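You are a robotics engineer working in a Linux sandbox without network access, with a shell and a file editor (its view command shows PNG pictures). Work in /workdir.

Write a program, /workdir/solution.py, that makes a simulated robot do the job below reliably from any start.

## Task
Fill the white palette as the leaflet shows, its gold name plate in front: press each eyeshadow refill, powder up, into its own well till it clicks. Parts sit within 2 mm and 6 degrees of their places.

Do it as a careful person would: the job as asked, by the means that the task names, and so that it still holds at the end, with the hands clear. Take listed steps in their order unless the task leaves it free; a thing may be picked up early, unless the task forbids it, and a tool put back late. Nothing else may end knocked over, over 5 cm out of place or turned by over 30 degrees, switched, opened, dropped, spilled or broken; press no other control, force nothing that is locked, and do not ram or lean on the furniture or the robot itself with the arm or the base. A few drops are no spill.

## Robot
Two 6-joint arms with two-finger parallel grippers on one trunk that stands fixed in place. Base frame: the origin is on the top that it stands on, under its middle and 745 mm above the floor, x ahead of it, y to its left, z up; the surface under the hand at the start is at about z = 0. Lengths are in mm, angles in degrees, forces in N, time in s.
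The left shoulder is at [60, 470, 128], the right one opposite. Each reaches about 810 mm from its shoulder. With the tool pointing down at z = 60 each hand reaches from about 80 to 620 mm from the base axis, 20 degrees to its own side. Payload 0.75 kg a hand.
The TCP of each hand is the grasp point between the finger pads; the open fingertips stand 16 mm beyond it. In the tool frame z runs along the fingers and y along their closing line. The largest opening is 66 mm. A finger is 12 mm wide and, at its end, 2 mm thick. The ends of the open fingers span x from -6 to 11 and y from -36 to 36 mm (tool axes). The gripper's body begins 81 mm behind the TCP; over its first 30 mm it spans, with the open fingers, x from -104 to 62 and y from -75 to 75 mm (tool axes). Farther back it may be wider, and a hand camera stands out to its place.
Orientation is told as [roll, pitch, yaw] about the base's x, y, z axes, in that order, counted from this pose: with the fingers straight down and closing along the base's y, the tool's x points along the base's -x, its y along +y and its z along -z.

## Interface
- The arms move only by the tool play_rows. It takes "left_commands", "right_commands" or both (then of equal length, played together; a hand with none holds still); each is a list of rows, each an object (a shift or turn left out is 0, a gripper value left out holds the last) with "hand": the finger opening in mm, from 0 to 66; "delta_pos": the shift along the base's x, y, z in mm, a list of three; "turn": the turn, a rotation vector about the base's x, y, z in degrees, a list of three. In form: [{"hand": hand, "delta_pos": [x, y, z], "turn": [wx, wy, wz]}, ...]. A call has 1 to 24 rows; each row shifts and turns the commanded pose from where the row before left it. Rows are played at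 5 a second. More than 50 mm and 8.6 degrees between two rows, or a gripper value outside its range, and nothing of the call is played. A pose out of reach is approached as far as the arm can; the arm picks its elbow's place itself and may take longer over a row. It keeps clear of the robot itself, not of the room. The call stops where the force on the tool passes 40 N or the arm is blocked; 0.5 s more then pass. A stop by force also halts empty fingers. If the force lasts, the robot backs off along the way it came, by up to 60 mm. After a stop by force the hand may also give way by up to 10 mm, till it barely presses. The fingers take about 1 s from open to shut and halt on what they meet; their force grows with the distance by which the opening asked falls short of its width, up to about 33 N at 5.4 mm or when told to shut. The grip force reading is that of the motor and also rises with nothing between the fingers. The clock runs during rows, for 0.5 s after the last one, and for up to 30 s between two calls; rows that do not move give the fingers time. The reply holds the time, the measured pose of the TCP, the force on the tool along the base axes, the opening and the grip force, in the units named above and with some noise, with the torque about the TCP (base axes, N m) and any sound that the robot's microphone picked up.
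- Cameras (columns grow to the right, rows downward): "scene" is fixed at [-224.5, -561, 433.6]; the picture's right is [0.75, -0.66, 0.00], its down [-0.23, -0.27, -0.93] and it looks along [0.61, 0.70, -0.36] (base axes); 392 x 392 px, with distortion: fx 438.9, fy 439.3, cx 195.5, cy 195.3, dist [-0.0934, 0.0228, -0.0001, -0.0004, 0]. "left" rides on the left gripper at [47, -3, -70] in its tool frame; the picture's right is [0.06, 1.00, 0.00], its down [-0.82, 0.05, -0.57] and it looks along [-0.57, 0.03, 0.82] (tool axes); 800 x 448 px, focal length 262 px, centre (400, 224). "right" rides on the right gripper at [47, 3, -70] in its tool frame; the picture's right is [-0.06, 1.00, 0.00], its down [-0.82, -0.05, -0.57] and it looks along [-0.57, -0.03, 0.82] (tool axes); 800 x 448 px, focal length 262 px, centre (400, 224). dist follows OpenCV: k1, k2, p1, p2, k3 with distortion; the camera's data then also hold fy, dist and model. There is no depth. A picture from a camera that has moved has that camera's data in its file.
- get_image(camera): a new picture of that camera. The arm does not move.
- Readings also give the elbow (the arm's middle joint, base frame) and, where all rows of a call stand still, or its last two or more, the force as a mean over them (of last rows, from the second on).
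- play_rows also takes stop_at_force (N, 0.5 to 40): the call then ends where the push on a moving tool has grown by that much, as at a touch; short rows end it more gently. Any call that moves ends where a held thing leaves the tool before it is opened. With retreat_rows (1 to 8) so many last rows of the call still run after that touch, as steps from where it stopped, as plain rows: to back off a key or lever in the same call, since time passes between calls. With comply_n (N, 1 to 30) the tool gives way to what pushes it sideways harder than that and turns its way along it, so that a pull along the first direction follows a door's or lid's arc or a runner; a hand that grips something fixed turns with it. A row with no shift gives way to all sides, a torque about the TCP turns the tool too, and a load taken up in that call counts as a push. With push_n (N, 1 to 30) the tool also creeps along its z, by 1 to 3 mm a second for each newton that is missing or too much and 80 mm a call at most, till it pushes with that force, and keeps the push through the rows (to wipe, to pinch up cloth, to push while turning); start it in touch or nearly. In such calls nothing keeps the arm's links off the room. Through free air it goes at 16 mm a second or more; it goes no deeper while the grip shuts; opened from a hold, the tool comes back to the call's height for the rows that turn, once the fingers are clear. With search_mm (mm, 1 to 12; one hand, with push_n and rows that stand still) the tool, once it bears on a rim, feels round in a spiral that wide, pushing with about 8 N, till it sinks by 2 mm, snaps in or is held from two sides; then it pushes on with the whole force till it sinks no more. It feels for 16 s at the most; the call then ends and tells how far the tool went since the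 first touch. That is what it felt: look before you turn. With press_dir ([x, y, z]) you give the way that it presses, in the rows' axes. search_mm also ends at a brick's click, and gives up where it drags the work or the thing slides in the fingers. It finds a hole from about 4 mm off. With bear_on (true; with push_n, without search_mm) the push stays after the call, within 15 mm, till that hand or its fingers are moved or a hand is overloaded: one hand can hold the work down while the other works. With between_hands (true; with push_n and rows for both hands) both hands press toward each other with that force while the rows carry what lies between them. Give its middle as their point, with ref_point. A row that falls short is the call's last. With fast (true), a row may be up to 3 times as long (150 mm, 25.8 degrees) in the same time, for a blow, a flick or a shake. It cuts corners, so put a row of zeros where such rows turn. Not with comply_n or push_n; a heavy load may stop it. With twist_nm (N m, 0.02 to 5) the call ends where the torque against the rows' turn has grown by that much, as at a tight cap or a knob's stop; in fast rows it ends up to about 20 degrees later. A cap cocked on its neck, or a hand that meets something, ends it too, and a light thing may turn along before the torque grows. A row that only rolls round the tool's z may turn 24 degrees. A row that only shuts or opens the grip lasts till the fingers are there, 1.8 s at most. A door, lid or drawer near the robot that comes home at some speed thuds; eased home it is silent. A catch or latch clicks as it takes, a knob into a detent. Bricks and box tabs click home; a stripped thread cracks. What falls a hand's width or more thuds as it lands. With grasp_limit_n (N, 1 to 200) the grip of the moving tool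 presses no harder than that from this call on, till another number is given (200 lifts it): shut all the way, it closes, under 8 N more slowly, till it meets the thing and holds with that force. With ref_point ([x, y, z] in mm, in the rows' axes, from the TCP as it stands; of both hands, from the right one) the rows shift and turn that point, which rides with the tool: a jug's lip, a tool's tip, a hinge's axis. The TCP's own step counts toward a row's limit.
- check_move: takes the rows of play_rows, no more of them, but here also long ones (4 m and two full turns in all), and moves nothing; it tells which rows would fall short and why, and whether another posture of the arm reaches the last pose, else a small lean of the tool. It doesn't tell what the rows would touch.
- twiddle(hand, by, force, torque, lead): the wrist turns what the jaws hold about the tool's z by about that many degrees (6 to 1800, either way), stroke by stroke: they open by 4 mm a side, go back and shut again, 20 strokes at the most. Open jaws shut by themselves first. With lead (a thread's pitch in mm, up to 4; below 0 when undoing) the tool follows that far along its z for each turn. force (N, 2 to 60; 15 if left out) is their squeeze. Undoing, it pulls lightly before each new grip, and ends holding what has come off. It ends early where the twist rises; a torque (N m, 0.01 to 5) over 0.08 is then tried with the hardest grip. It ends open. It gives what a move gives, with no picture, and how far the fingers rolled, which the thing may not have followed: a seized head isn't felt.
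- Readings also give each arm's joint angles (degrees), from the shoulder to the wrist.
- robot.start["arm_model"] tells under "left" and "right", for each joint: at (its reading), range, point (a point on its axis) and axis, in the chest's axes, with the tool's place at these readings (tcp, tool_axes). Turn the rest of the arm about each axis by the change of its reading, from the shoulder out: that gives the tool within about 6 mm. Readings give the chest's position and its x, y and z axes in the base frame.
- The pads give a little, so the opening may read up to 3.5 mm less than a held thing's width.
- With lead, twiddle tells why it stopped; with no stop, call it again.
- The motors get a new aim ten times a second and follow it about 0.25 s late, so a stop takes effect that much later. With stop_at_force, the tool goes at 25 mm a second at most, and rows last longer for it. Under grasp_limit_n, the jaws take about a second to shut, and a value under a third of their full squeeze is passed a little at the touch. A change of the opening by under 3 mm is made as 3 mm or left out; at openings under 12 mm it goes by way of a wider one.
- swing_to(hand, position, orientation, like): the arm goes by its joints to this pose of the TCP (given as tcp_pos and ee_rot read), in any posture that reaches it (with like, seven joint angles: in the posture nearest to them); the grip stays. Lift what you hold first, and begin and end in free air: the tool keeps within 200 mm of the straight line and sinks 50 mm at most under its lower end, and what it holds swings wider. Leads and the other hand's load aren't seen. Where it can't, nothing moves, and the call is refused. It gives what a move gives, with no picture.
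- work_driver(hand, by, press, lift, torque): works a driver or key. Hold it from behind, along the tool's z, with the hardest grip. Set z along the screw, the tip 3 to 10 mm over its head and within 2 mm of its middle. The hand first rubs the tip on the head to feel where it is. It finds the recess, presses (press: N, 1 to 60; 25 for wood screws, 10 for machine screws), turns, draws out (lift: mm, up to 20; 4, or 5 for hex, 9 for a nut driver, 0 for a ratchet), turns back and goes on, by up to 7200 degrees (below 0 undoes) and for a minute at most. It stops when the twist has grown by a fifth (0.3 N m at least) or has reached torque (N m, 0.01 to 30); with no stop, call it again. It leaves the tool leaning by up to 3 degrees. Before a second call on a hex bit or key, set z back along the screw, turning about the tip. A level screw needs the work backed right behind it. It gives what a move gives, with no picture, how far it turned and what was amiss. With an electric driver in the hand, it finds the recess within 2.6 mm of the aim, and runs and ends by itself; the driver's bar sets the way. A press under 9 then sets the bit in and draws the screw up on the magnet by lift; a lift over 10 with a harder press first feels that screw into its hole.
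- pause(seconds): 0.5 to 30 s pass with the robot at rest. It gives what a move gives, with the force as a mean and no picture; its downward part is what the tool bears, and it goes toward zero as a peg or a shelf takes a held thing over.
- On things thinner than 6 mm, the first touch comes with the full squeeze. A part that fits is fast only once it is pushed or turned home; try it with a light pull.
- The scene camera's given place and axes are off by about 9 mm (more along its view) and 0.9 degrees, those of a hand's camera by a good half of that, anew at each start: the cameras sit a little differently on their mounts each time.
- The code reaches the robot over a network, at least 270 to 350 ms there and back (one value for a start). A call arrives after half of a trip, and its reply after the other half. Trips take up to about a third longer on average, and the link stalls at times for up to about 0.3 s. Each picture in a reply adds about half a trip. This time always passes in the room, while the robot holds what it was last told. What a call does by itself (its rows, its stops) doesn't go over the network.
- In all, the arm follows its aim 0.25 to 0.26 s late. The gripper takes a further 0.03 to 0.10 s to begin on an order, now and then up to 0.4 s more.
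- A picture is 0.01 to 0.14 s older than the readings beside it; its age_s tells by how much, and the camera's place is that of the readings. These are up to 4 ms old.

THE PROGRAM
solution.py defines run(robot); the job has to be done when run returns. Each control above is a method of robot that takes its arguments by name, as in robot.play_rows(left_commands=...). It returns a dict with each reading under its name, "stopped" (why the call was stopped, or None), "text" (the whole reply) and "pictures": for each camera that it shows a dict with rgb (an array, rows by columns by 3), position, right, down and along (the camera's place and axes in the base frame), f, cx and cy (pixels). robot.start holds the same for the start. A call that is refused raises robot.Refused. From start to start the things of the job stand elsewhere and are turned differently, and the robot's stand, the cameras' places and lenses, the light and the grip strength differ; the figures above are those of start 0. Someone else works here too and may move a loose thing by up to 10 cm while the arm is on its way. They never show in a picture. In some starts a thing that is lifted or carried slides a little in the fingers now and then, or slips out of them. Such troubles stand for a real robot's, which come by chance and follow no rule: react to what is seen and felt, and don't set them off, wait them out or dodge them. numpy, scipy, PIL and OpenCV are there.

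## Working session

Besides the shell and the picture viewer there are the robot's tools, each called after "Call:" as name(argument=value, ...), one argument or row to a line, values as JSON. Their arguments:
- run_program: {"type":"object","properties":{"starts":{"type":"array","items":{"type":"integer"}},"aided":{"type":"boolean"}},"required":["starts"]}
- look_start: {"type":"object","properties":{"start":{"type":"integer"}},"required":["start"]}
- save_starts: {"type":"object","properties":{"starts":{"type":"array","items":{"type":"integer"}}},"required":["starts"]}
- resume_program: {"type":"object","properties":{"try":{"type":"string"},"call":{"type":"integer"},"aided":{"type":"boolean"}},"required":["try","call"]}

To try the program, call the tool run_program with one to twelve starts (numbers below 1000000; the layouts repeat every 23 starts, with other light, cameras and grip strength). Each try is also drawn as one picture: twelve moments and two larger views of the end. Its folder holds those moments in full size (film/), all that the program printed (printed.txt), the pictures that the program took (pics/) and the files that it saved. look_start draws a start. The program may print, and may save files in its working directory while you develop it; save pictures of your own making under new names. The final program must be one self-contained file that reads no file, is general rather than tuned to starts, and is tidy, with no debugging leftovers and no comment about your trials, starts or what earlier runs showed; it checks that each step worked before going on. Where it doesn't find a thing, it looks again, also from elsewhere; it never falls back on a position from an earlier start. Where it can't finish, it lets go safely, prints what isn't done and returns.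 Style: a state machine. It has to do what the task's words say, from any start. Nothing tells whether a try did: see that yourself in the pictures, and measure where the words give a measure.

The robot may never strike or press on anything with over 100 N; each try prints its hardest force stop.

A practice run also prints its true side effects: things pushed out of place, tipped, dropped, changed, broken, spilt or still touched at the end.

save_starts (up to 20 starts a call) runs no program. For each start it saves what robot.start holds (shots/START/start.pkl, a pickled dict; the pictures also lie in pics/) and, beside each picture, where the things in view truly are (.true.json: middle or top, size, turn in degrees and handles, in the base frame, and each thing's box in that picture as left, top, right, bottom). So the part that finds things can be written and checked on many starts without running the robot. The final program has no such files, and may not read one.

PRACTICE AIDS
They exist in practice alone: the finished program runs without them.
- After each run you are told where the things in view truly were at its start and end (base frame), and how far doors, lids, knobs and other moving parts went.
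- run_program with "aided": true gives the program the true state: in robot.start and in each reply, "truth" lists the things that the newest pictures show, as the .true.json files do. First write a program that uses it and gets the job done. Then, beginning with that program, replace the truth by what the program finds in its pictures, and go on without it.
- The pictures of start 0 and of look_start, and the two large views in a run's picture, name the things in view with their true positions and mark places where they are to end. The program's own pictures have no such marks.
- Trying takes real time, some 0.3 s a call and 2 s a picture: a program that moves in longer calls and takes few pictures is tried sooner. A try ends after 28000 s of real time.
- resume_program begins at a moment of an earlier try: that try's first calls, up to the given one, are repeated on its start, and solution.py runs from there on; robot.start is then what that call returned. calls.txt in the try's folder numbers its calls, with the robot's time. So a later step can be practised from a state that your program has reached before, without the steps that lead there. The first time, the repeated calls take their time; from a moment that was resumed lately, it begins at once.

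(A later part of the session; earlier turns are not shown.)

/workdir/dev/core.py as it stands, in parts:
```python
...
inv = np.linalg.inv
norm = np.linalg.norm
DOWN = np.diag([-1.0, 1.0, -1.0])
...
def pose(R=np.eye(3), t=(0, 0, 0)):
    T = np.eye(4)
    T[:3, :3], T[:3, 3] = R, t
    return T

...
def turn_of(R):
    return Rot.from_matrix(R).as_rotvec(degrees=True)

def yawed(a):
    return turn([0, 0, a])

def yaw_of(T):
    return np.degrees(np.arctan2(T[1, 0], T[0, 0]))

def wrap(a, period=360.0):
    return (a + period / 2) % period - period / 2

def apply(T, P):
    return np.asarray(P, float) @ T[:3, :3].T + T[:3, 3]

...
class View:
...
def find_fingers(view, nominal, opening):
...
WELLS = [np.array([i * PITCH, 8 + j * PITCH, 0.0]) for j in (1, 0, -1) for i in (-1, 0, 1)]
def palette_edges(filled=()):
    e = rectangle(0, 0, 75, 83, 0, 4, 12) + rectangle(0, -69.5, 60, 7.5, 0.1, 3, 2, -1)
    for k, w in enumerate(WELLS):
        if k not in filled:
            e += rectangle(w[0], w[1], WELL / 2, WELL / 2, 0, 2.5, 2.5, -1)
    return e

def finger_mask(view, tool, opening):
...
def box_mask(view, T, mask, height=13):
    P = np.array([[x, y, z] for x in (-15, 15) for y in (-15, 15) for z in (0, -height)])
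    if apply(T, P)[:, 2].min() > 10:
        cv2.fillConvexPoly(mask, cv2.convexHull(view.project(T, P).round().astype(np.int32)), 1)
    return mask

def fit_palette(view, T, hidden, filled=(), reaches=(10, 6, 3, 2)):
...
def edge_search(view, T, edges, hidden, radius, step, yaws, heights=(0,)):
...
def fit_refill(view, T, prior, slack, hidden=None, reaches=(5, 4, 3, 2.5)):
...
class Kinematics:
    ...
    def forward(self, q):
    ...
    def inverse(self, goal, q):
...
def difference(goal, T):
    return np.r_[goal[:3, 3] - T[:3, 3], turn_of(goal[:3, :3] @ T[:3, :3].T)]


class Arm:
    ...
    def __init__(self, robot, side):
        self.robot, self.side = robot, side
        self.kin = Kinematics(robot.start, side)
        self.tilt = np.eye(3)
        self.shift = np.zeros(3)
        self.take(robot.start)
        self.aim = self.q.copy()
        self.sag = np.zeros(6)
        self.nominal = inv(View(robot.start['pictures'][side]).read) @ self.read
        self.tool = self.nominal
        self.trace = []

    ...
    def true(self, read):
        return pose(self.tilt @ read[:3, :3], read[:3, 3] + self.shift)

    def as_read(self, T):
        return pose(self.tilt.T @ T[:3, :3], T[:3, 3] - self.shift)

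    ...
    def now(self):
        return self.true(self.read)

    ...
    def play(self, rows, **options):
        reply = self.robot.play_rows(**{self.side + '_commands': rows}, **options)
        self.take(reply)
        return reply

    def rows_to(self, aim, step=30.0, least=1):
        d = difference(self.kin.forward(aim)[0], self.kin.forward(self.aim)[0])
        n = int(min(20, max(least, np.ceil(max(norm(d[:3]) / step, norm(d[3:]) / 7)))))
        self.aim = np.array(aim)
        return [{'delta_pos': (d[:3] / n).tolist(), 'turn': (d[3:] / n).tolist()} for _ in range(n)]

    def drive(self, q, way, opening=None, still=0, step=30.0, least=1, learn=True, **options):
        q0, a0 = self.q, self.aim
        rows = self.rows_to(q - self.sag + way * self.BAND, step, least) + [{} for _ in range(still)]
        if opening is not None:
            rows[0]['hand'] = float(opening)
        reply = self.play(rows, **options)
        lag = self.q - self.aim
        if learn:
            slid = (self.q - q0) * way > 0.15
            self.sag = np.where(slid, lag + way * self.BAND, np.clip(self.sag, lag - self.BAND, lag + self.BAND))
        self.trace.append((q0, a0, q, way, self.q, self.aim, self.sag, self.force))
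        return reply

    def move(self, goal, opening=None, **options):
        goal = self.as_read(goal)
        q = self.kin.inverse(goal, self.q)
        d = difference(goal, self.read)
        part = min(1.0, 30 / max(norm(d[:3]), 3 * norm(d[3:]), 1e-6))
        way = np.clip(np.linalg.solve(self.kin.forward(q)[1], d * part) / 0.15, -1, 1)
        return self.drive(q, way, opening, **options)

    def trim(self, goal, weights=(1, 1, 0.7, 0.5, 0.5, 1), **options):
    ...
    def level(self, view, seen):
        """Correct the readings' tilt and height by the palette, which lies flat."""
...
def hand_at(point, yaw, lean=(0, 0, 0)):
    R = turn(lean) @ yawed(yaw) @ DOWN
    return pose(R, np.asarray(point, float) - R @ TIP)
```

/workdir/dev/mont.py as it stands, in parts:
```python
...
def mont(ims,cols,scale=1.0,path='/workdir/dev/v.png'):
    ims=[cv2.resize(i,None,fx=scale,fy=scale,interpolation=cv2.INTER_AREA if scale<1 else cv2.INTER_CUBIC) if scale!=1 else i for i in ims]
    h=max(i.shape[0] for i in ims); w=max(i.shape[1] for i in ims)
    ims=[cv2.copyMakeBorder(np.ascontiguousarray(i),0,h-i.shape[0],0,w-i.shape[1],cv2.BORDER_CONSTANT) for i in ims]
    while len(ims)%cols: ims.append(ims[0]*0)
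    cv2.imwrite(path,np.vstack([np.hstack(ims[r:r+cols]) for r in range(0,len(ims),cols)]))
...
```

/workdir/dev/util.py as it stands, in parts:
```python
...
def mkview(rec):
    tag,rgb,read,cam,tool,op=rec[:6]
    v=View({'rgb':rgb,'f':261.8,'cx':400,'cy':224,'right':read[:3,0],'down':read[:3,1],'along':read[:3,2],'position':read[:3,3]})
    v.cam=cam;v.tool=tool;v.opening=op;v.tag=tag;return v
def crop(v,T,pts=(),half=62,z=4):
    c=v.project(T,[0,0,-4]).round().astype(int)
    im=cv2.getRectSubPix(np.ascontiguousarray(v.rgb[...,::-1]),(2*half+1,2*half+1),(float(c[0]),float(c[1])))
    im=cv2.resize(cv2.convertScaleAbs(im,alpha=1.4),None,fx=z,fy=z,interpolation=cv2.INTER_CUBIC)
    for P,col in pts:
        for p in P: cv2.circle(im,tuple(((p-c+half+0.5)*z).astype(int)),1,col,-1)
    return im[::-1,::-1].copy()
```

```bash
cd /workdir; cat dev/exp1.py; cat dev/util.py dev/mont.py; cat runs/008_start8/printed.txt | head -80
```

```text
import pickle
np.set_printoptions(precision=2,suppress=True,linewidth=200)
def run(robot):
    s=robot.start; tr={t['name'].split()[0]:t for t in s['truth']}
    L=Arm(robot,'left'); A=Arm(robot,'right'); views=[]
    L.move(hand_at([300,300,200],0))
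    A.tool,qual=find_fingers(View(s['pictures']['right']),A.nominal,66); print('fingers',difference(inv(A.nominal)@A.tool,np.eye(4)),qual)
    TP=pose(yawed(tr['white']['yaw']),[*tr['white']['centre'][:2],25]); filled=[]
    def see(tag,P=None,held=None):
        v=A.look(); hid=finger_mask(v,A.tool,A.opening)
        if held is not None: box_mask(v,A.tool@held,hid)
        views.append((tag,v.rgb,v.read,v.cam,A.tool,A.opening))
        if P is None: return v
        T=edge_search(v,inv(v.cam)@P,palette_edges(filled)[::3],hid,16,2,(-4,0,4))
        T,n,m,cov=fit_palette(v,T,hid,filled); A.level(v,T); P=v.cam@T
        print(tag,'pal',P[:3,3],round(yaw_of(P),2),n,m,turn_of(A.tilt),A.shift); return v,P
    def settle(G,n=4,tol=0.4):
        for k in range(n):
            e=difference(G,A.now); print('   e',e,A.force)
            if norm(e[:2])<tol and abs(e[2])<0.8 and abs(e[5])<0.5: return
            A.trim(G)
        print('   e',difference(G,A.now),A.force)
    A.move(hand_at([240,-20,140],0)); v,P=see('survey',TP)
    A.shift[:2]+=TP[:2,3]-P[:2,3]; P=TP
    for name,k,off in (('gold',2,[0,0]),('cream',0,[0,0]),('purple',5,[1.0,0]),('brown',7,[0,2.0])):
        c=np.array(tr[name]['centre'],float); c[2]=22
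        A.move(hand_at(c+[0,0,70],0),44); A.move(hand_at(c+[0,0,25],0)); v=see('hover '+name)
        now=[t for t in robot.get_image(camera='right')['truth'] if t['name'].startswith(name)][0]; c[:2]=now['centre'][:2]
        G=hand_at(c+[0,0,-5],0)
        A.move(hand_at(c+[0,0,10],0)); print('  e',difference(hand_at(c+[0,0,10],0),A.now))
        A.move(G,least=3); settle(G); v=see('pre '+name)
        r=A.drive(A.q,np.zeros(6),0,still=2); print(A.opening,r['right_gripper_force'],difference(G,A.now))
        v=see('grip '+name)
        held=inv(A.now)@pose(np.eye(3),c); held[1,3]=0; print('held',held[:3,3])
        A.move(hand_at(c+[0,0,45],0))
        w=apply(P,WELLS[k])
        A.move(hand_at(w+[0,0,45],0)); v,P=see('over',P,held)
        def goal(h): 
            w=apply(P,WELLS[k])+[*off,13+h]; R=yawed(yaw_of(P)+90)@DOWN
            return pose(R,w-R@held[:3,3])
        A.move(goal(15)); A.move(goal(5),least=3); v,P=see('near',P,held); settle(goal(3)); v,P=see('near2',P,held)
        print('   e',difference(goal(0),A.now))
        for i in range(14):
            r=A.play([{'delta_pos':[0,0,-1.0 if i<5 else -2.5]}]*2); A.aim=A.kin.inverse(pose(t=[0,0,-2 if i<5 else -5])@A.kin.forward(A.aim)[0],A.aim)
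            print('   push',i,difference(goal(0),A.now),A.force,A.opening,r['stopped'],[l for l in r['text'].split('\n') if 'click' in l or 'sound' in l], [k for k in r if 'sound' in k])
            if r['stopped'] or A.force[2]>22: break
        v=see('pushed')
        A.drive(A.q,np.zeros(6),None,learn=False,least=3); A.drive(A.q,np.zeros(6),38,still=2)
        A.move(hand_at(w+[0,0,50],0)); filled.append(k); v,P=see('after',P)
    A.move(hand_at([260,-100,150],0))
    pickle.dump((views,A.trace),open('log.pkl','wb'))
from core import *
import pickle
from mont import mont
np.set_printoptions(precision=2,suppress=True,linewidth=200)
def mkview(rec):
    tag,rgb,read,cam,tool,op=rec[:6]
    v=View({'rgb':rgb,'f':261.8,'cx':400,'cy':224,'right':read[:3,0],'down':read[:3,1],'along':read[:3,2],'position':read[:3,3]})
    v.cam=cam;v.tool=tool;v.opening=op;v.tag=tag;return v
def crop(v,T,pts=(),half=62,z=4):
    c=v.project(T,[0,0,-4]).round().astype(int)
    im=cv2.getRectSubPix(np.ascontiguousarray(v.rgb[...,::-1]),(2*half+1,2*half+1),(float(c[0]),float(c[1])))
    im=cv2.resize(cv2.convertScaleAbs(im,alpha=1.4),None,fx=z,fy=z,interpolation=cv2.INTER_CUBIC)
    for P,col in pts:
        for p in P: cv2.circle(im,tuple(((p-c+half+0.5)*z).astype(int)),1,col,-1)
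    return im[::-1,::-1].copy()
import cv2,numpy as np,sys,glob
def mont(ims,cols,scale=1.0,path='/workdir/dev/v.png'):
    ims=[cv2.resize(i,None,fx=scale,fy=scale,interpolation=cv2.INTER_AREA if scale<1 else cv2.INTER_CUBIC) if scale!=1 else i for i in ims]
    h=max(i.shape[0] for i in ims); w=max(i.shape[1] for i in ims)
    ims=[cv2.copyMakeBorder(np.ascontiguousarray(i),0,h-i.shape[0],0,w-i.shape[1],cv2.BORDER_CONSTANT) for i in ims]
    while len(ims)%cols: ims.append(ims[0]*0)
    cv2.imwrite(path,np.vstack([np.hstack(ims[r:r+cols]) for r in range(0,len(ims),cols)]))
if __name__=='__main__':
    d=sys.argv[1]; cols=int(sys.argv[2]); sc=float(sys.argv[3])
    fs=sorted(glob.glob(d+'/pics/*.png'))
    fs=[f for f in fs if not f.split('/')[-1].startswith('000')]
    idx=[int(a) for a in sys.argv[4:]] or range(len(fs))
    ims=[]
    for i in idx:
        im=cv2.imread(fs[i])
        if 'scene' not in fs[i]: im=im[::-1,::-1].copy()
        cv2.putText(im,f'{i} '+fs[i].split('/')[-1],(5,20),0,0.7,(0,255,255),2)
        ims.append(im)
    mont(ims,cols,sc)
fingers [-3.09 -1.07 -3.68  0.1  -0.04 -0.13] 1.0
survey pal [299.65  51.95  25.  ] -92.76 484 488 [-0.72 -3.62  0.  ] [0.   0.   0.84]
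  e [-1.25  1.35  0.36  0.11  0.02  0.22]
   e [ 1.35 -1.05  0.46  0.12  0.02  0.02] [1.6 0.8 5. ]
   e [-0.35  0.35  0.56  0.11  0.02  0.12] [ 0.1  1.9 -3.3]
   e [ 0.15  0.15  0.46  0.11 -0.18  0.22] [ 1.7  4.  -0.9]
29.2 23.9 [ 0.35 -0.05  0.16  0.1  -0.08  0.32]
held [ 2.83  0.   10.85]
over pal [297.46  65.71  25.  ] -92.63 203 206 [-1.29 -3.56  0.02] [-2.65  8.05 -0.41]
near pal [297.22  65.62  25.  ] -92.73 187 189 [-1.32 -3.59  0.02] [-2.65  8.05 -0.43]
   e [-0.95 -2.08 -5.63 -0.34  0.06 -0.11] [ 9.8 15.7  2.5]
   e [-0.35  0.62  1.87  0.36 -0.07 -0.11] [ 7.6 12.5  3.1]
   e [ 0.65  0.02  1.97  0.15 -0.26 -0.1 ] [-4.4 -4.9 -2.6]
   e [-0.25  0.22 -1.23  0.35 -0.17 -0.11] [ -8.9 -13.3  -3.2]
   e [ 0.55 -0.08  1.77  0.14 -0.36 -0.1 ] [ 6.8 10.9  2.8]
near2 pal [297.51  65.69  25.  ] -92.82 178 178 [-1.28 -3.58  0.02] [-2.65  8.05 -0.74]
   e [ 0.77 -0.1  -0.91  0.1  -0.37 -0.19]
   push 0 [ 0.57 -0.5  -0.71 -0.1  -0.26 -0.19] [-7.7 -9.9 -1.1] 29.2 None [] []
   push 1 [ 0.37 -0.5  -0.61 -0.1  -0.26 -0.19] [2.1 3.1 2.7] 29.2 None [] []
   push 2 [ 0.37  0.    1.39 -0.   -0.37 -0.19] [-4.9 -7.5  0.5] 29.2 None [] []
   push 3 [-0.13 -0.4   1.69 -0.19 -0.16 -0.2 ] [ 8.9 11.9  7.9] 29.2 None [] []
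   push 4 [-0.53 -0.6   1.99 -0.28 -0.16 -0.3 ] [ 7.8 10.9  8.9] 29.2 None [] []
   push 5 [-0.53 -0.5   2.19 -0.58  0.06 -0.2 ] [ 9.3 13.9 13.6] 29.2 None [] []
   push 6 [-0.83 -0.7   2.19 -0.78  0.17 -0.2 ] [ 6.9 10.8 18.2] 29.2 None [] []
   push 7 [-1.03 -0.8   2.29 -1.07  0.39 -0.11] [ 5.7  6.7 21.1] 29.2 None [] []
   push 8 [-1.33 -0.9   2.59 -1.27  0.5  -0.11] [ 4.1  3.6 24.8] 29.2 None [] []
after pal [297.57  66.08  25.  ] -92.26 211 221 [-1.26 -3.49  0.02] [-2.65  8.05 -0.6 ]
  e [ 0.55  1.15  1.7   0.26  0.09 -0.08]
   e [ 0.65  0.25 -0.1   0.06 -0.11  0.02] [1.8 1.1 4.2]
   e [ 1.25  0.05  1.6  -0.04 -0.11  0.02] [-0.3 -0.4 -2.1]
   e [ 1.25  0.35  0.6  -0.01 -0.12 -0.48] [-4.4 -3.6 -4.3]
   e [-0.15  0.35 -0.4   0.07  0.09 -0.18] [ 0.3  0.1 -2.4]
28.9 23.7 [-0.55 -0.05 -0.9  -0.04  0.19 -0.08]
held [ 3.79  0.   11.89]
over pal [296.4   64.59  25.  ] -91.88 228 228 [-0.88 -3.62  0.01] [-2.65  8.05 -0.13]
near pal [279.28  68.4   25.  ] -94.17 106 181 [-1.13 -3.48  0.01] [-2.65  8.05  0.84]
   e [ 53.71 135.63   8.65  -2.75   2.35  -2.65] [11.5 20.7 18.6]
   e [ 27.11  23.43 -30.55 -37.01  17.7   -1.98] [-4.7 -9.9  1.3]
   e [-11.39 -61.87 -30.25 -54.5   27.34  -5.31] [-8.2 -8.9  4.9]
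   e [155.41 341.13 -68.95  27.64  -6.6   18.34] [ 5.1  9.8 -3.1]
   e [ 211.51  438.63 -158.95   52.42  -20.9     9.83] [ 6.1 10.1 -1.9]
near2 pal [265.72  86.51  25.  ] -98.17 0 0 [-1.13 -3.48  0.01] [-2.65  8.05  0.84]
   e [ 200.71  452.39 -161.95   51.62  -22.7     6.16]
   push 0 [ 201.41  453.39 -161.65   51.89  -22.8     6.22] [5.8 9.3 1. ] 29.2 None [] []
   push 1 [ 201.71  454.19 -160.45   51.88  -22.85    6.08] [4.5 8.9 2.4] 29.2 None [] []
   push 2 [ 201.61  453.89 -159.35   51.62  -22.74    6.02] [4.2 7.5 3.5] 29.2 None [] []
   push 3 [ 201.71  454.09 -157.75   51.47  -22.57    6.  ] [3.7 5.6 2.1] 29.2 None [] []
   push 4 [ 201.91  454.59 -156.05   51.47  -22.57    6.  ] [3.2 5.5 3.9] 29.2 None [] []
   push 5 [ 202.71  455.39 -151.15   51.09  -22.48    6.05] [2.6 3.3 4. ] 29.2 None [] []
   push 6 [ 202.31  455.49 -147.35   50.67  -22.2     5.98] [0.9 1.  5.4] 29.2 None [] []
   push 7 [ 202.61  456.29 -142.25   50.67  -22.2     5.98] [1.2 1.  5.2] 29.2 None [] []
   push 8 [ 202.51  455.59 -138.05   50.67  -22.2     5.98] [1.4 0.7 5.9] 29.2 None [] []
   push 9 [ 202.41  455.19 -132.45   50.67  -22.2     5.98] [0.1 0.6 5.1] 29.2 None [] []
   push 10 [ 202.71  455.29 -128.05   50.67  -22.2     5.98] [0.  1.1 5.6] 29.2 None [] []
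   push 11 [ 202.71  455.39 -122.65   50.67  -22.2     5.98] [1.4 0.3 5.8] 29.2 None [] []
   push 12 [ 202.71  455.29 -118.25   50.58  -22.18    5.99] [1.8 0.6 5.5] 29.2 None [] []
   push 13 [ 203.01  455.89 -112.85   50.67  -22.2     5.98] [1.1 0.9 5.9] 29.2 None [] []
after pal [253.45 105.52  25.  ] -102.17 0 0 [-1.13 -3.48  0.01] [-2.65  8.05  0.84]
  e [173.55 232.45 -96.94  50.16 -23.99  11.45]
   e [ 165.15  190.05 -162.44   58.56  -37.67   17.89] [-4.9 -7.5 -0.8]
   e [101.85 177.95 -37.74  59.56 -51.76  17.38] [6.5 3.  5. ]
   e [ 94.25 182.15 -32.84  57.06 -50.97  14.5 ] [3.3 2.  4.2]
   e [ 69.15 168.45 -24.34  50.2  -48.63  11.53] [ 5.1  4.2 -0.8]
   e [  0.85  96.25 -48.74  32.65 -50.51  -6.91] [-9.  -7.5  2.6]
0.0 16.9 [ -0.25  97.95 -50.54  33.78 -50.71  -6.87]
held [-30.85   0.   -19.73]
over pal [242.54 125.35  25.  ] -106.17 0 0 [-1.13 -3.48  0.01] [-2.65  8.05  0.84]
near pal [233.04 145.88  25.  ] -110.17 0 0 [-1.13 -3.48  0.01] [-2.65  8.05  0.84]
   e [-53.82 323.74 -66.67  42.54 -49.56 -27.67] [ 6.5  7.7 -1.6]
   e [-55.72 325.64 -66.97  43.46 -49.1  -28.63] [ 2.3  2.6 -1.4]
   e [-218.92  268.54    1.23   38.6   -24.47  -79.55] [ 4.8  3.8 -0.1]
   e [-220.02  257.04   -0.87   33.39  -20.55  -82.08] [0.1 0.8 1.1]
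   e [-174.72  216.54   -6.97   -1.47  -30.05  -86.63] [12.3 20.9  6.2]
near2 pal [243.73 166.52  25.  ] -120.34 7 17 [-2.11 -5.12  0.03] [-2.65  8.05  8.49]
   e [-169.67  244.32  -17.62   -2.15  -30.14  -96.19]
   push 0 [-169.77  244.72  -17.42   -1.51  -30.02  -96.23] [11.1 19.2  8. ] 1.9 None [] []
   push 1 [-169.77  244.82  -17.32   -1.4   -29.98  -96.26] [11.3 17.8  9.7] 1.9 None [] []
   push 2 [-169.87  244.82  -17.32   -1.34  -29.84  -96.31] [10.4 18.  10.9] 1.5 None [] []
   push 3 [-169.87  244.82  -17.22   -1.3   -29.69  -96.28] [ 8.7 15.9 12.8] 1.5 None [] []
   push 4 [-169.77  244.82  -17.32   -1.3   -29.69  -96.28] [ 7.8 15.6 15. ] 1.5 None [] []
```

View /workdir/start0/pics/000_scene.png

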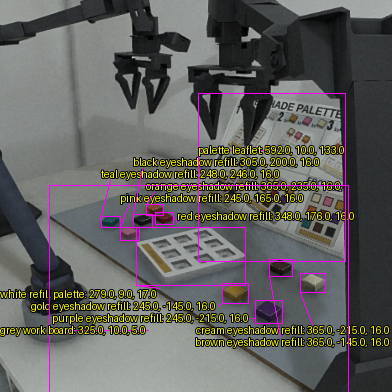

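```bash
cd /workdir; python3 - <<'E'
import pickle,cv2,numpy as np,sys
sys.path.insert(0,'dev')
from mont import mont
ims=[]
for s in (1,2,3):
    d=pickle.load(open(f'shots/{s}/start.pkl','rb'))
    for c in ('left','right'):
        ims.append(np.asarray(d['pictures'][c]['rgb'])[::-1,::-1,::-1].copy())
mont(ims,2,1.0)
print(d.keys()); print(d['text']); print(d['arm_model'])
E
ls shots/1 shots/1/pics; cat shots/1/pics/000_left.true.json | head -c 2500
```

```text
dict_keys(['stopped', 'text', 't', 'left_tcp_pos', 'left_ee_rot', 'left_wrist_force', 'left_torque', 'left_opening', 'left_gripper_force', 'left_joint angles', 'left_elbow', 'right_tcp_pos', 'right_ee_rot', 'right_wrist_force', 'right_torque', 'right_opening', 'right_gripper_force', 'right_joint angles', 'right_elbow', 'chest position', 'chest axes', 'pictures', 'arm_model'])
t: 0.0
left_tcp_pos: [295.2, 196.8, 285.9]
left_ee_rot: [0.5, 0.4, 0.0]
left_wrist_force: [0.8, 1.1, -0.8]
left_torque: [-0.01, -0.02, 0.02]
left_opening: 66.0
left_gripper_force: 0.0
left_joint angles: [49.3, 1.8, 0.0, 76.8, 0.0, 102.1, 49.2]
left_elbow: [104.9, 417.9, 426.0]
right_tcp_pos: [283.3, -64.2, 273.2]
right_ee_rot: [-0.7, 0.4, 0.0]
right_wrist_force: [0.5, 1.4, 0.2]
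right_torque: [-0.03, 0.01, -0.01]
right_opening: 66.0
right_gripper_force: 0.1
right_joint angles: [61.2, 25.5, 0.0, 45.1, 0.0, 110.2, 61.1]
right_elbow: [148.1, -310.1, 373.0]
chest position: [-0.0, -0.1, 128.1]
chest axes: [[1.0, 0.0, 0.0], [0.0, 1.0, 0.0], [0.0, 0.0, 1.0]]
{'left': {'at': [49.29, 1.75, 0.0, 76.77, 0.01, 102.1, 49.23], 'range': [[-175.0, 175.0], [-104.0, 70.0], [0.0, 0.0], [2.0, 178.0], [-175.0, 175.0], [-105.0, 126.0], [-175.0, 175.0]], 'point': [[60.0, 470.0, -48.0], [60.0, 470.0, 0.0], [60.0, 470.0, 0.0], [104.8, 417.9, 298.1], [232.7, 269.4, 337.9], [296.6, 195.1, 357.7], [295.8, 195.9, 253.0]], 'axis': [[0.0, 0.0, -1.0], [0.758, 0.6523, 0.0], [0.0, 0.0, 0.0], [0.758, 0.6523, 0.0], [-0.6393, 0.7428, -0.1989], [0.758, 0.6523, -0.0001], [0.0072, -0.0082, 0.9999]], 'slides': [False, False, False, False, False, False, False], 'tcp': [295.2, 196.7, 158.0], 'tool_axes': [[-1.0, 0.0002, 0.0065], [0.0003, 1.0, 0.0082], [-0.0064, 0.0082, -0.9999]]}, 'right': {'at': [61.17, 25.49, 0.0, 45.12, 0.05, 110.18, 61.15], 'range': [[-175.0, 175.0], [-104.0, 70.0], [0.0, 0.0], [2.0, 178.0], [-175.0, 175.0], [-105.0, 126.0], [-175.0, 175.0]], 'point': [[60.0, -470.0, -48.0], [60.0, -470.0, 0.0], [60.0, -470.0, 0.0], [148.2, -309.8, 245.2], [239.1, -144.5, 311.6], [284.6, -61.9, 344.8], [283.8, -63.1, 240.1]], 'axis': [[0.0, 0.0, 1.0], [-0.8761, 0.4822, 0.0], [0.0, 0.0, 0.0], [-0.8761, 0.4822, 0.0], [0.4548, 0.8264, 0.3319], [-0.8762, 0.4819, 0.0008], [-0.0074, -0.0118, -0.9999]], 'slides': [False, False, False, False, False, False, False], 'tcp': [283.2, -64.2, 145.1], 'tool_axes': [[-1.0, 0.0001, 0.0066], [0.0, 0.9999, -0.0118], [-0.0066, -0.0118, -0.9999]]}}
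shots/1:
pics
start.pkl

shots/1/pics:
000_left.json
000_left.png
000_left.true.json
000_right.json
000_right.png
000_right.true.json
000_scene.json
000_scene.png
000_scene.true.json
{"time_s": 0.0, "things": [{"name": "white refill palette", "centre": [278.0, 60.0, 17.0], "size": [150.0, 166.0, 16.0], "yaw": -60.0, "tilt": 0, "foot_top_z": [9.0, 25.0], "box": [198, 0, 402, 150]}, {"name": "cream eyeshadow refill", "centre": [365.0, -165.0, 16.0], "size": [30.0, 30.0, 13.0], "yaw": -90.0, "tilt": 0, "foot_top_z": [9.0, 22.0], "box": [120, 108, 162, 136]}, {"name": "pink eyeshadow refill", "centre": [245.0, 215.0, 16.0], "size": [30.0, 30.0, 13.0], "yaw": -90.0, "tilt": 0, "foot_top_z": [9.0, 22.0], "box": [439, 8, 474, 46]}, {"name": "gold eyeshadow refill", "centre": [242.0, -107.0, 16.0], "size": [30.0, 30.0, 13.0], "yaw": -159.0, "tilt": 0, "foot_top_z": [9.0, 22.0], "box": [121, 0, 166, 22]}, {"name": "orange eyeshadow refill", "centre": [365.0, 285.0, 16.0], "size": [30.0, 30.0, 13.0], "yaw": -90.0, "tilt": 0, "foot_top_z": [9.0, 22.0], "box": [477, 133, 508, 160]}, {"name": "red eyeshadow refill", "centre": [365.0, 215.0, 16.0], "size": [30.0, 30.0, 13.0], "yaw": -90.0, "tilt": 0, "foot_top_z": [9.0, 22.0], "box": [426, 129, 453, 156]}, {"name": "purple eyeshadow refill", "centre": [245.0, -165.0, 16.0], "size": [30.0, 30.0, 13.0], "yaw": -90.0, "tilt": 0, "foot_top_z": [9.0, 22.0], "box": [63, 0, 110, 18]}, {"name": "teal eyeshadow refill", "centre": [239.0, 303.0, 16.0], "size": [30.0, 30.0, 13.0], "yaw": 35.0, "tilt": 0, "foot_top_z": [9.0, 22.0], "box": [522, 1, 562, 51]}, {"name": "brown eyeshadow refill", "centre": [365.0, -95.0, 16.0], "size": [30.0, 30.0, 13.0], "yaw": -90.0, "tilt": 0, "foot_top_z": [9.0, 22.0], "box": [178, 112, 216, 139]}, {"name": "black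 eyeshadow refill", "centre": [305.0, 250.0, 16.0], "size": [30.0, 30.0, 13.0], "yaw": -90.0, "tilt": 0, "foot_top_z": [9.0, 22.0], "box": [460, 78, 493, 109]}, {"name": "grey work board", "centre": [325.0, 60.0, 5.0], "size": [760.0, 320.0, 9.0], "yaw": -90.0, "tilt": 0, "foot_top_z": [0.0, 9.0], "box": [0, 0, 685, 222]}, {"name": "palette leaflet", "centre": [597.0, 60.0, 133.0], "size": [420.0, 193.0, 265.0], "yaw": -90.0, "tilt": 0, "foot_top_z": [0.0, 265.0], "box": [110, 208, 470, 448]}]}
```

View /workdir/dev/v.png

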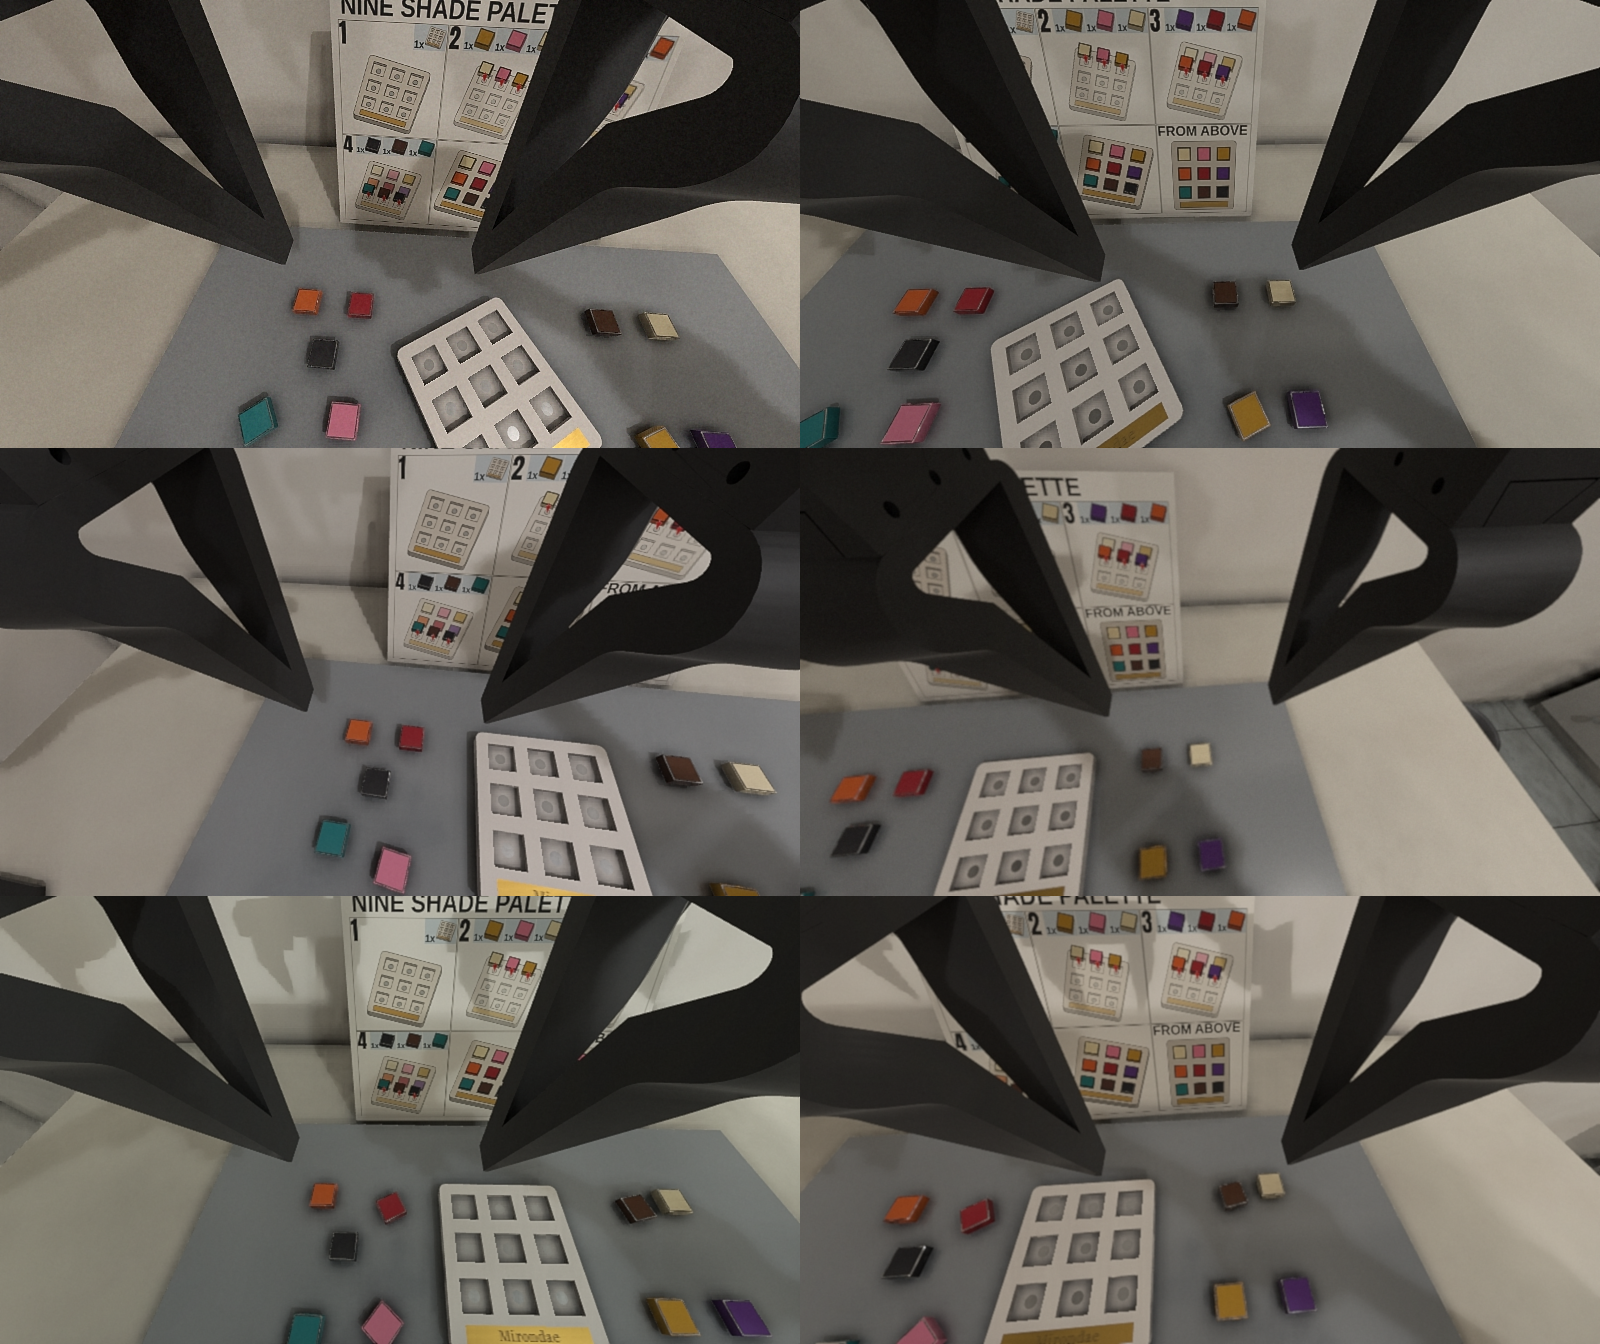

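```bash
cd /workdir/dev; python3 - <<'E'
from util import *
views,trace=pickle.load(open('../runs/008_start8/log.pkl','rb'))
print([(i,v[0]) for i,v in enumerate(views)][:18])
ims=[]
for i in (1,2,3,6,7,8,10,11):
    v=mkview(views[i])
    T=v.tool@pose(np.diag([-1,1,-1.]),[3,0,11+(30 if 'hover' in v.tag else 50 if 'after' in v.tag else 0)])
    ims.append(crop(v,T,half=70,z=3))
mont(ims,4)
E
```

```text
[(0, 'survey'), (1, 'hover gold'), (2, 'pre gold'), (3, 'grip gold'), (4, 'over'), (5, 'near'), (6, 'near2'), (7, 'pushed'), (8, 'after'), (9, 'hover cream'), (10, 'pre cream'), (11, 'grip cream'), (12, 'over'), (13, 'near'), (14, 'near2'), (15, 'pushed'), (16, 'after'), (17, 'hover purple')]
```

View /workdir/dev/v.png

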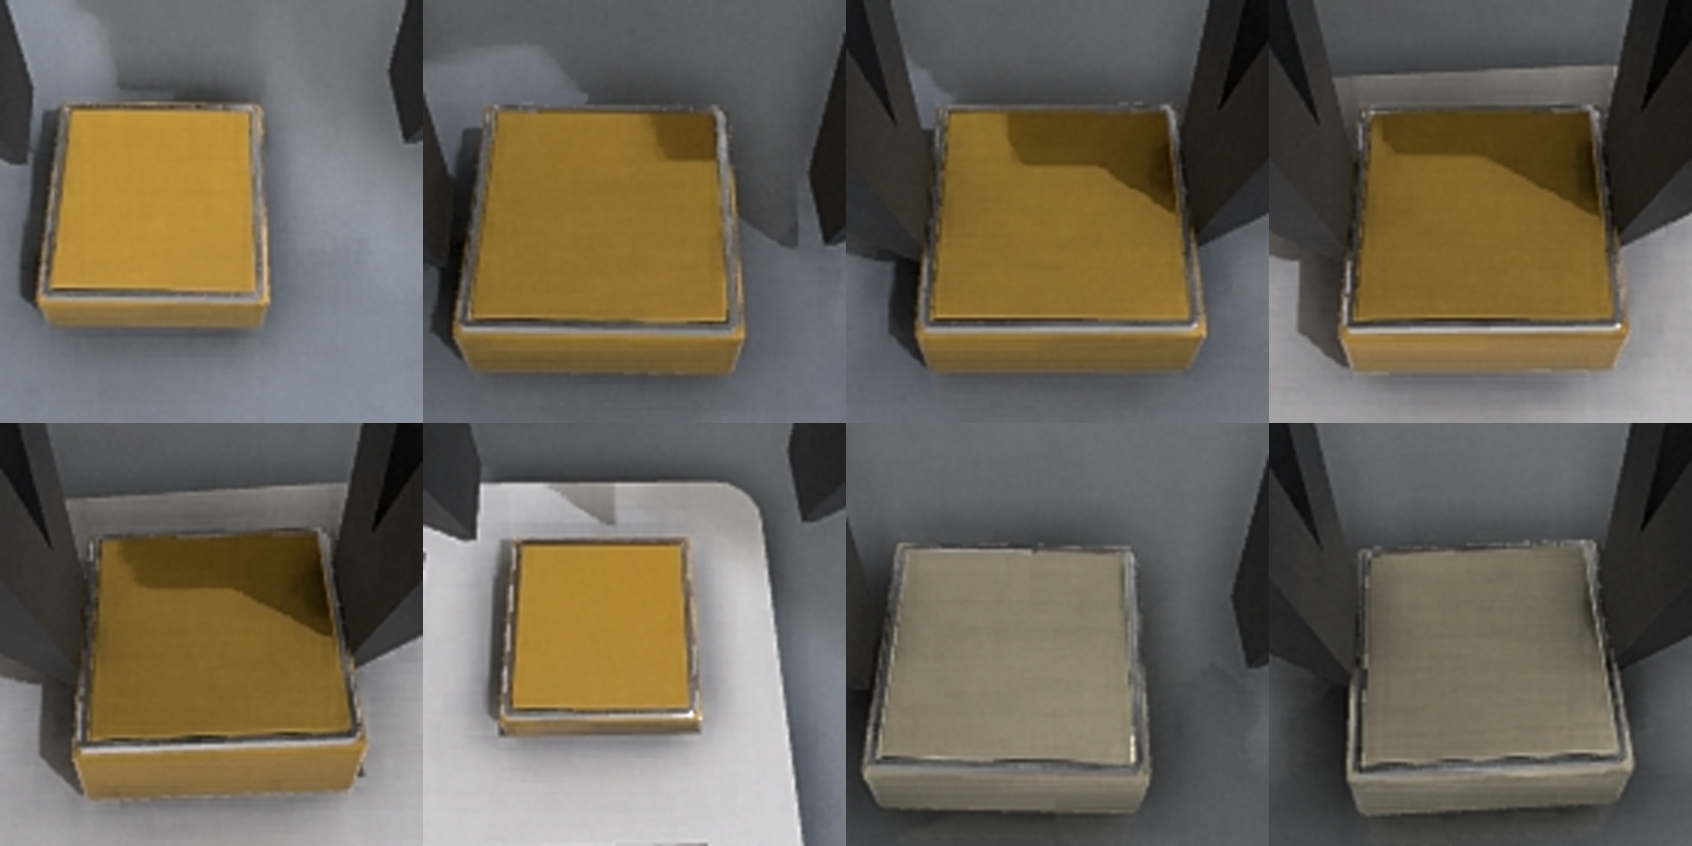

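```bash
cd /workdir/dev; python3 - <<'E'
s=open('core.py').read()
a=s.index('    def rows_to(self'); b=s.index('    def move(self')
s=s[:a]+'''    def rows_to(self, aim, step=30.0, least=1):
        d = difference(self.kin.forward(aim)[0], self.kin.forward(self.aim)[0])
        n = int(min(20, max(least, np.ceil(max(norm(d[:3]) / step, norm(d[3:]) / 7)))))
        self.aim = np.array(aim)
        return [{'delta_pos': (d[:3] / n).tolist(), 'turn': (d[3:] / n).tolist()} for _ in range(n)]

    def drive(self, q, way, opening=None, still=0, step=30.0, least=1, learn=True, **options):
        q0, a0 = self.q, self.aim
        rows = self.rows_to(q + way * self.BAND, step, least) + [{} for _ in range(still)]
        if opening is not None:
            rows[0]['hand'] = float(opening)
        reply = self.play(rows, **options)
        a1 = self.aim
        if learn:
            slid = (self.q - q0) * way > 0.15
            self.aim = np.where(slid, self.q + way * self.BAND, np.clip(self.aim, self.q - self.BAND, self.q + self.BAND))
        self.trace.append((q0, a0, q, way, self.q, a1, self.aim, self.force))
        return reply

    def reaches(self, goal):
        goal = self.as_read(goal)
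        q = self.kin.inverse(goal, self.q)
        return abs(difference(goal, self.kin.forward(q)[0])).max() < 0.1 and q[2] > 22 and (q > self.kin.range[:, 0] + 3).all() and (q < self.kin.range[:, 1] - 3).all()

'''+s[b:]
s=s.replace("        self.sag = np.zeros(6)\n","")
s=s.replace('''    def move(self, goal, opening=None, **options):
''','''    def move(self, goal, opening=None, **options):
        assert self.reaches(goal), 'out of reach'
''')
open('core.py','w').write(s)
E
cat > exp2.py <<'E'
import pickle
np.set_printoptions(precision=2,suppress=True,linewidth=200)
def run(robot):
    views=[]
    try: job(robot,views)
    finally: pickle.dump(views,open('log.pkl','wb'))
def job(robot,views):
    s=robot.start; tr={t['name'].split()[0]:t for t in s['truth']}
    y0=tr['grey']['centre'][1]
    side,other,sg=('right','left',-1) if y0<=10 else ('left','right',1)
    L=Arm(robot,other); A=Arm(robot,side)
    L.move(hand_at([280,-sg*350,200],0))
    A.tool,qual=find_fingers(View(s['pictures'][side]),A.nominal,66); print(side,'fingers',difference(inv(A.nominal)@A.tool,np.eye(4)),qual)
    TP=pose(yawed(tr['white']['yaw']),[*tr['white']['centre'][:2],25]); filled=[]
    def truth(name):
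        return [t for t in robot.get_image(camera='scene')['truth'] if t['name'].startswith(name)][0]
    def see(tag,P=None,held=None,name=None):
        got=robot.get_image(camera=side); v=View(got['pictures'][side]); v.hand=A.true(v.read@A.nominal); v.cam=v.hand@inv(A.tool)
        hid=finger_mask(v,A.tool,A.opening)
        if held is not None: box_mask(v,A.tool@held,hid)
        if P is not None:
            T=edge_search(v,inv(v.cam)@P,palette_edges(filled)[::3],hid,16,2,(-4,0,4))
            T,n,m,cov=fit_palette(v,T,hid,filled); assert n>0.7*m,('palette lost',n,m); A.level(v,T); P=v.cam@T
            print(tag,'pal',P[:3,3],round(yaw_of(P),2),n,m,turn_of(A.tilt),A.shift)
        views.append((tag,v.rgb,v.read,v.cam,A.tool,A.opening,got['truth'],P,held))
        return v,P
    def settle(G,n=4,tol=0.4):
        for k in range(n):
            e=difference(G,A.now); print('   e',e,A.force)
            if norm(e[:2])<tol and abs(e[2])<0.9 and abs(e[5])<0.5: return
            A.trim(G)
        print('   e',difference(G,A.now),A.force)
    A.move(hand_at([TP[0,3]-60,y0+sg*60,130],0)); v,P=see('survey',TP)
    A.shift[:2]+=TP[:2,3]-P[:2,3]; P=TP
    plan={'right':(('gold',2),('purple',5),('brown',8),('cream',1)),'left':(('pink',0),('teal',3),('black',6),('red',1),('orange',4))}[side]
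    offs=([0,0,0],[1.5,0,0],[0,1.5,0],[0,0,3],[-2,-2,2])
    for (name,k),off in zip(plan,offs):
        print('=====',name,k,off)
        t=truth(name); c=np.array(t['centre'],float); c[2]=22
        A.move(hand_at(c+[0,0,70],wrap(t['yaw'],90)),44); see('high '+name)
        t=truth(name); c[:2]=t['centre'][:2]; a=wrap(t['yaw'],90)
        A.move(hand_at(c+[0,0,25],a)); see('hover '+name)
        G=hand_at(c+[0,0,-4],a)
        A.move(hand_at(c+[0,0,10],a)); A.move(G,least=3); settle(G); v,_=see('pre '+name)
        R=pose(yawed(a),c); T,good,cov=fit_refill(v,inv(v.cam)@R,inv(v.cam)@R,[4,4,1,1,1,3],None,(8,6,5,4,3,2.5)); print('pre fit',difference(v.cam@T,R),good); R=v.cam@T
        r=A.drive(A.q,np.zeros(6),0,still=2); print(A.opening,r[side+'_gripper_force'],difference(G,A.now))
        held=inv(A.now)@R; held[1,3]=0
        def refit(v,held):
            T,good,cov=fit_refill(v,A.tool@held,A.tool@held,[1,1,0.5,1,1,3],None,(5,4,3,2.5)); held=inv(A.tool)@T
            print('   held',held[:3,3],turn_of(held[:3,:3]@DOWN),good); return held
        v,_=see('grip '+name,held=held); held=refit(v,held)
        A.move(hand_at(c+[0,0,45],a))
        w=apply(P,WELLS[k]); b=wrap(yaw_of(P),90)
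        A.move(hand_at(w+[0,0,45],b)); v,P=see('over '+name,P,held); held=refit(v,held)
        def goal(h,off=off):
            w=apply(P,WELLS[k])+[*off[:2],13+h]; R=yawed(wrap(yaw_of(P),90)-yaw_of(pose(DOWN)@held)+off[2])@DOWN
            return pose(R,w-R@held[:3,3])
        A.move(goal(15)); A.move(goal(4),least=3); v,P=see('near '+name,P,held); held=refit(v,held); settle(goal(3))
        print('   e0',difference(goal(0,[0,0,0]),A.now))
        r=A.play([{}]*5,push_n=20,search_mm=4); print(r['text']); print({k:r[k] for k in r if not k.startswith(('left','right','text','truth'))})
        print('   e1',difference(goal(0,[0,0,0]),A.now),A.force)
        v,P=see('pushed '+name,P,held); held=refit(v,held); print('   in well',difference(A.now@held,pose(yawed(wrap(yaw_of(P),90)),apply(P,WELLS[k])+[0,0,13])))
        A.aim=A.q.copy()
        r=A.play([{'hand':38},{},{}]); print('   e2',difference(goal(0,[0,0,0]),A.now),A.force,[l for l in r['text'].split('\n') if 'click' in l or 'sound' in l])
        A.move(goal(40),least=3); filled.append(k); v,P=see('after '+name,P); print('   e3',difference(goal(40),A.now),truth(name))
    A.move(hand_at([260,sg*200,150],0))
E
cat core.py exp2.py > ../solution.py; python3 - <<'E'
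import json
for s in range(23):
    t={x['name'].split()[0]:x for x in json.load(open(f'/workdir/shots/{s}/pics/000_scene.true.json'))['things']}
    print(s,t['grey']['centre'][1],t['white']['centre'][:2],t['white']['yaw'])
E
```

```text
0 10.0 [279.0, 9.0] -105.0
1 60.0 [278.0, 60.0] -60.0
2 -90.0 [297.0, -90.0] -90.0
3 60.0 [297.0, 60.0] -90.0
4 -40.0 [289.0, -16.0] 172.0
5 -40.0 [297.0, -40.0] -90.0
6 -40.0 [297.0, -40.0] -90.0
7 10.0 [297.0, 10.0] -90.0
8 60.0 [297.0, 60.0] -90.0
9 10.0 [297.0, 10.0] -90.0
10 110.0 [296.0, 125.0] 76.0
11 60.0 [297.0, 60.0] -90.0
12 -40.0 [277.0, -56.0] -2.0
13 -90.0 [297.0, -90.0] -90.0
14 60.0 [297.0, 60.0] -90.0
15 60.0 [297.0, 60.0] -90.0
16 110.0 [297.0, 110.0] -90.0
17 10.0 [297.0, 10.0] -90.0
18 10.0 [277.0, 15.0] 71.0
19 110.0 [283.0, 134.0] 160.0
20 10.0 [297.0, 10.0] -90.0
21 -90.0 [297.0, -90.0] -90.0
22 60.0 [297.0, 60.0] -90.0
```

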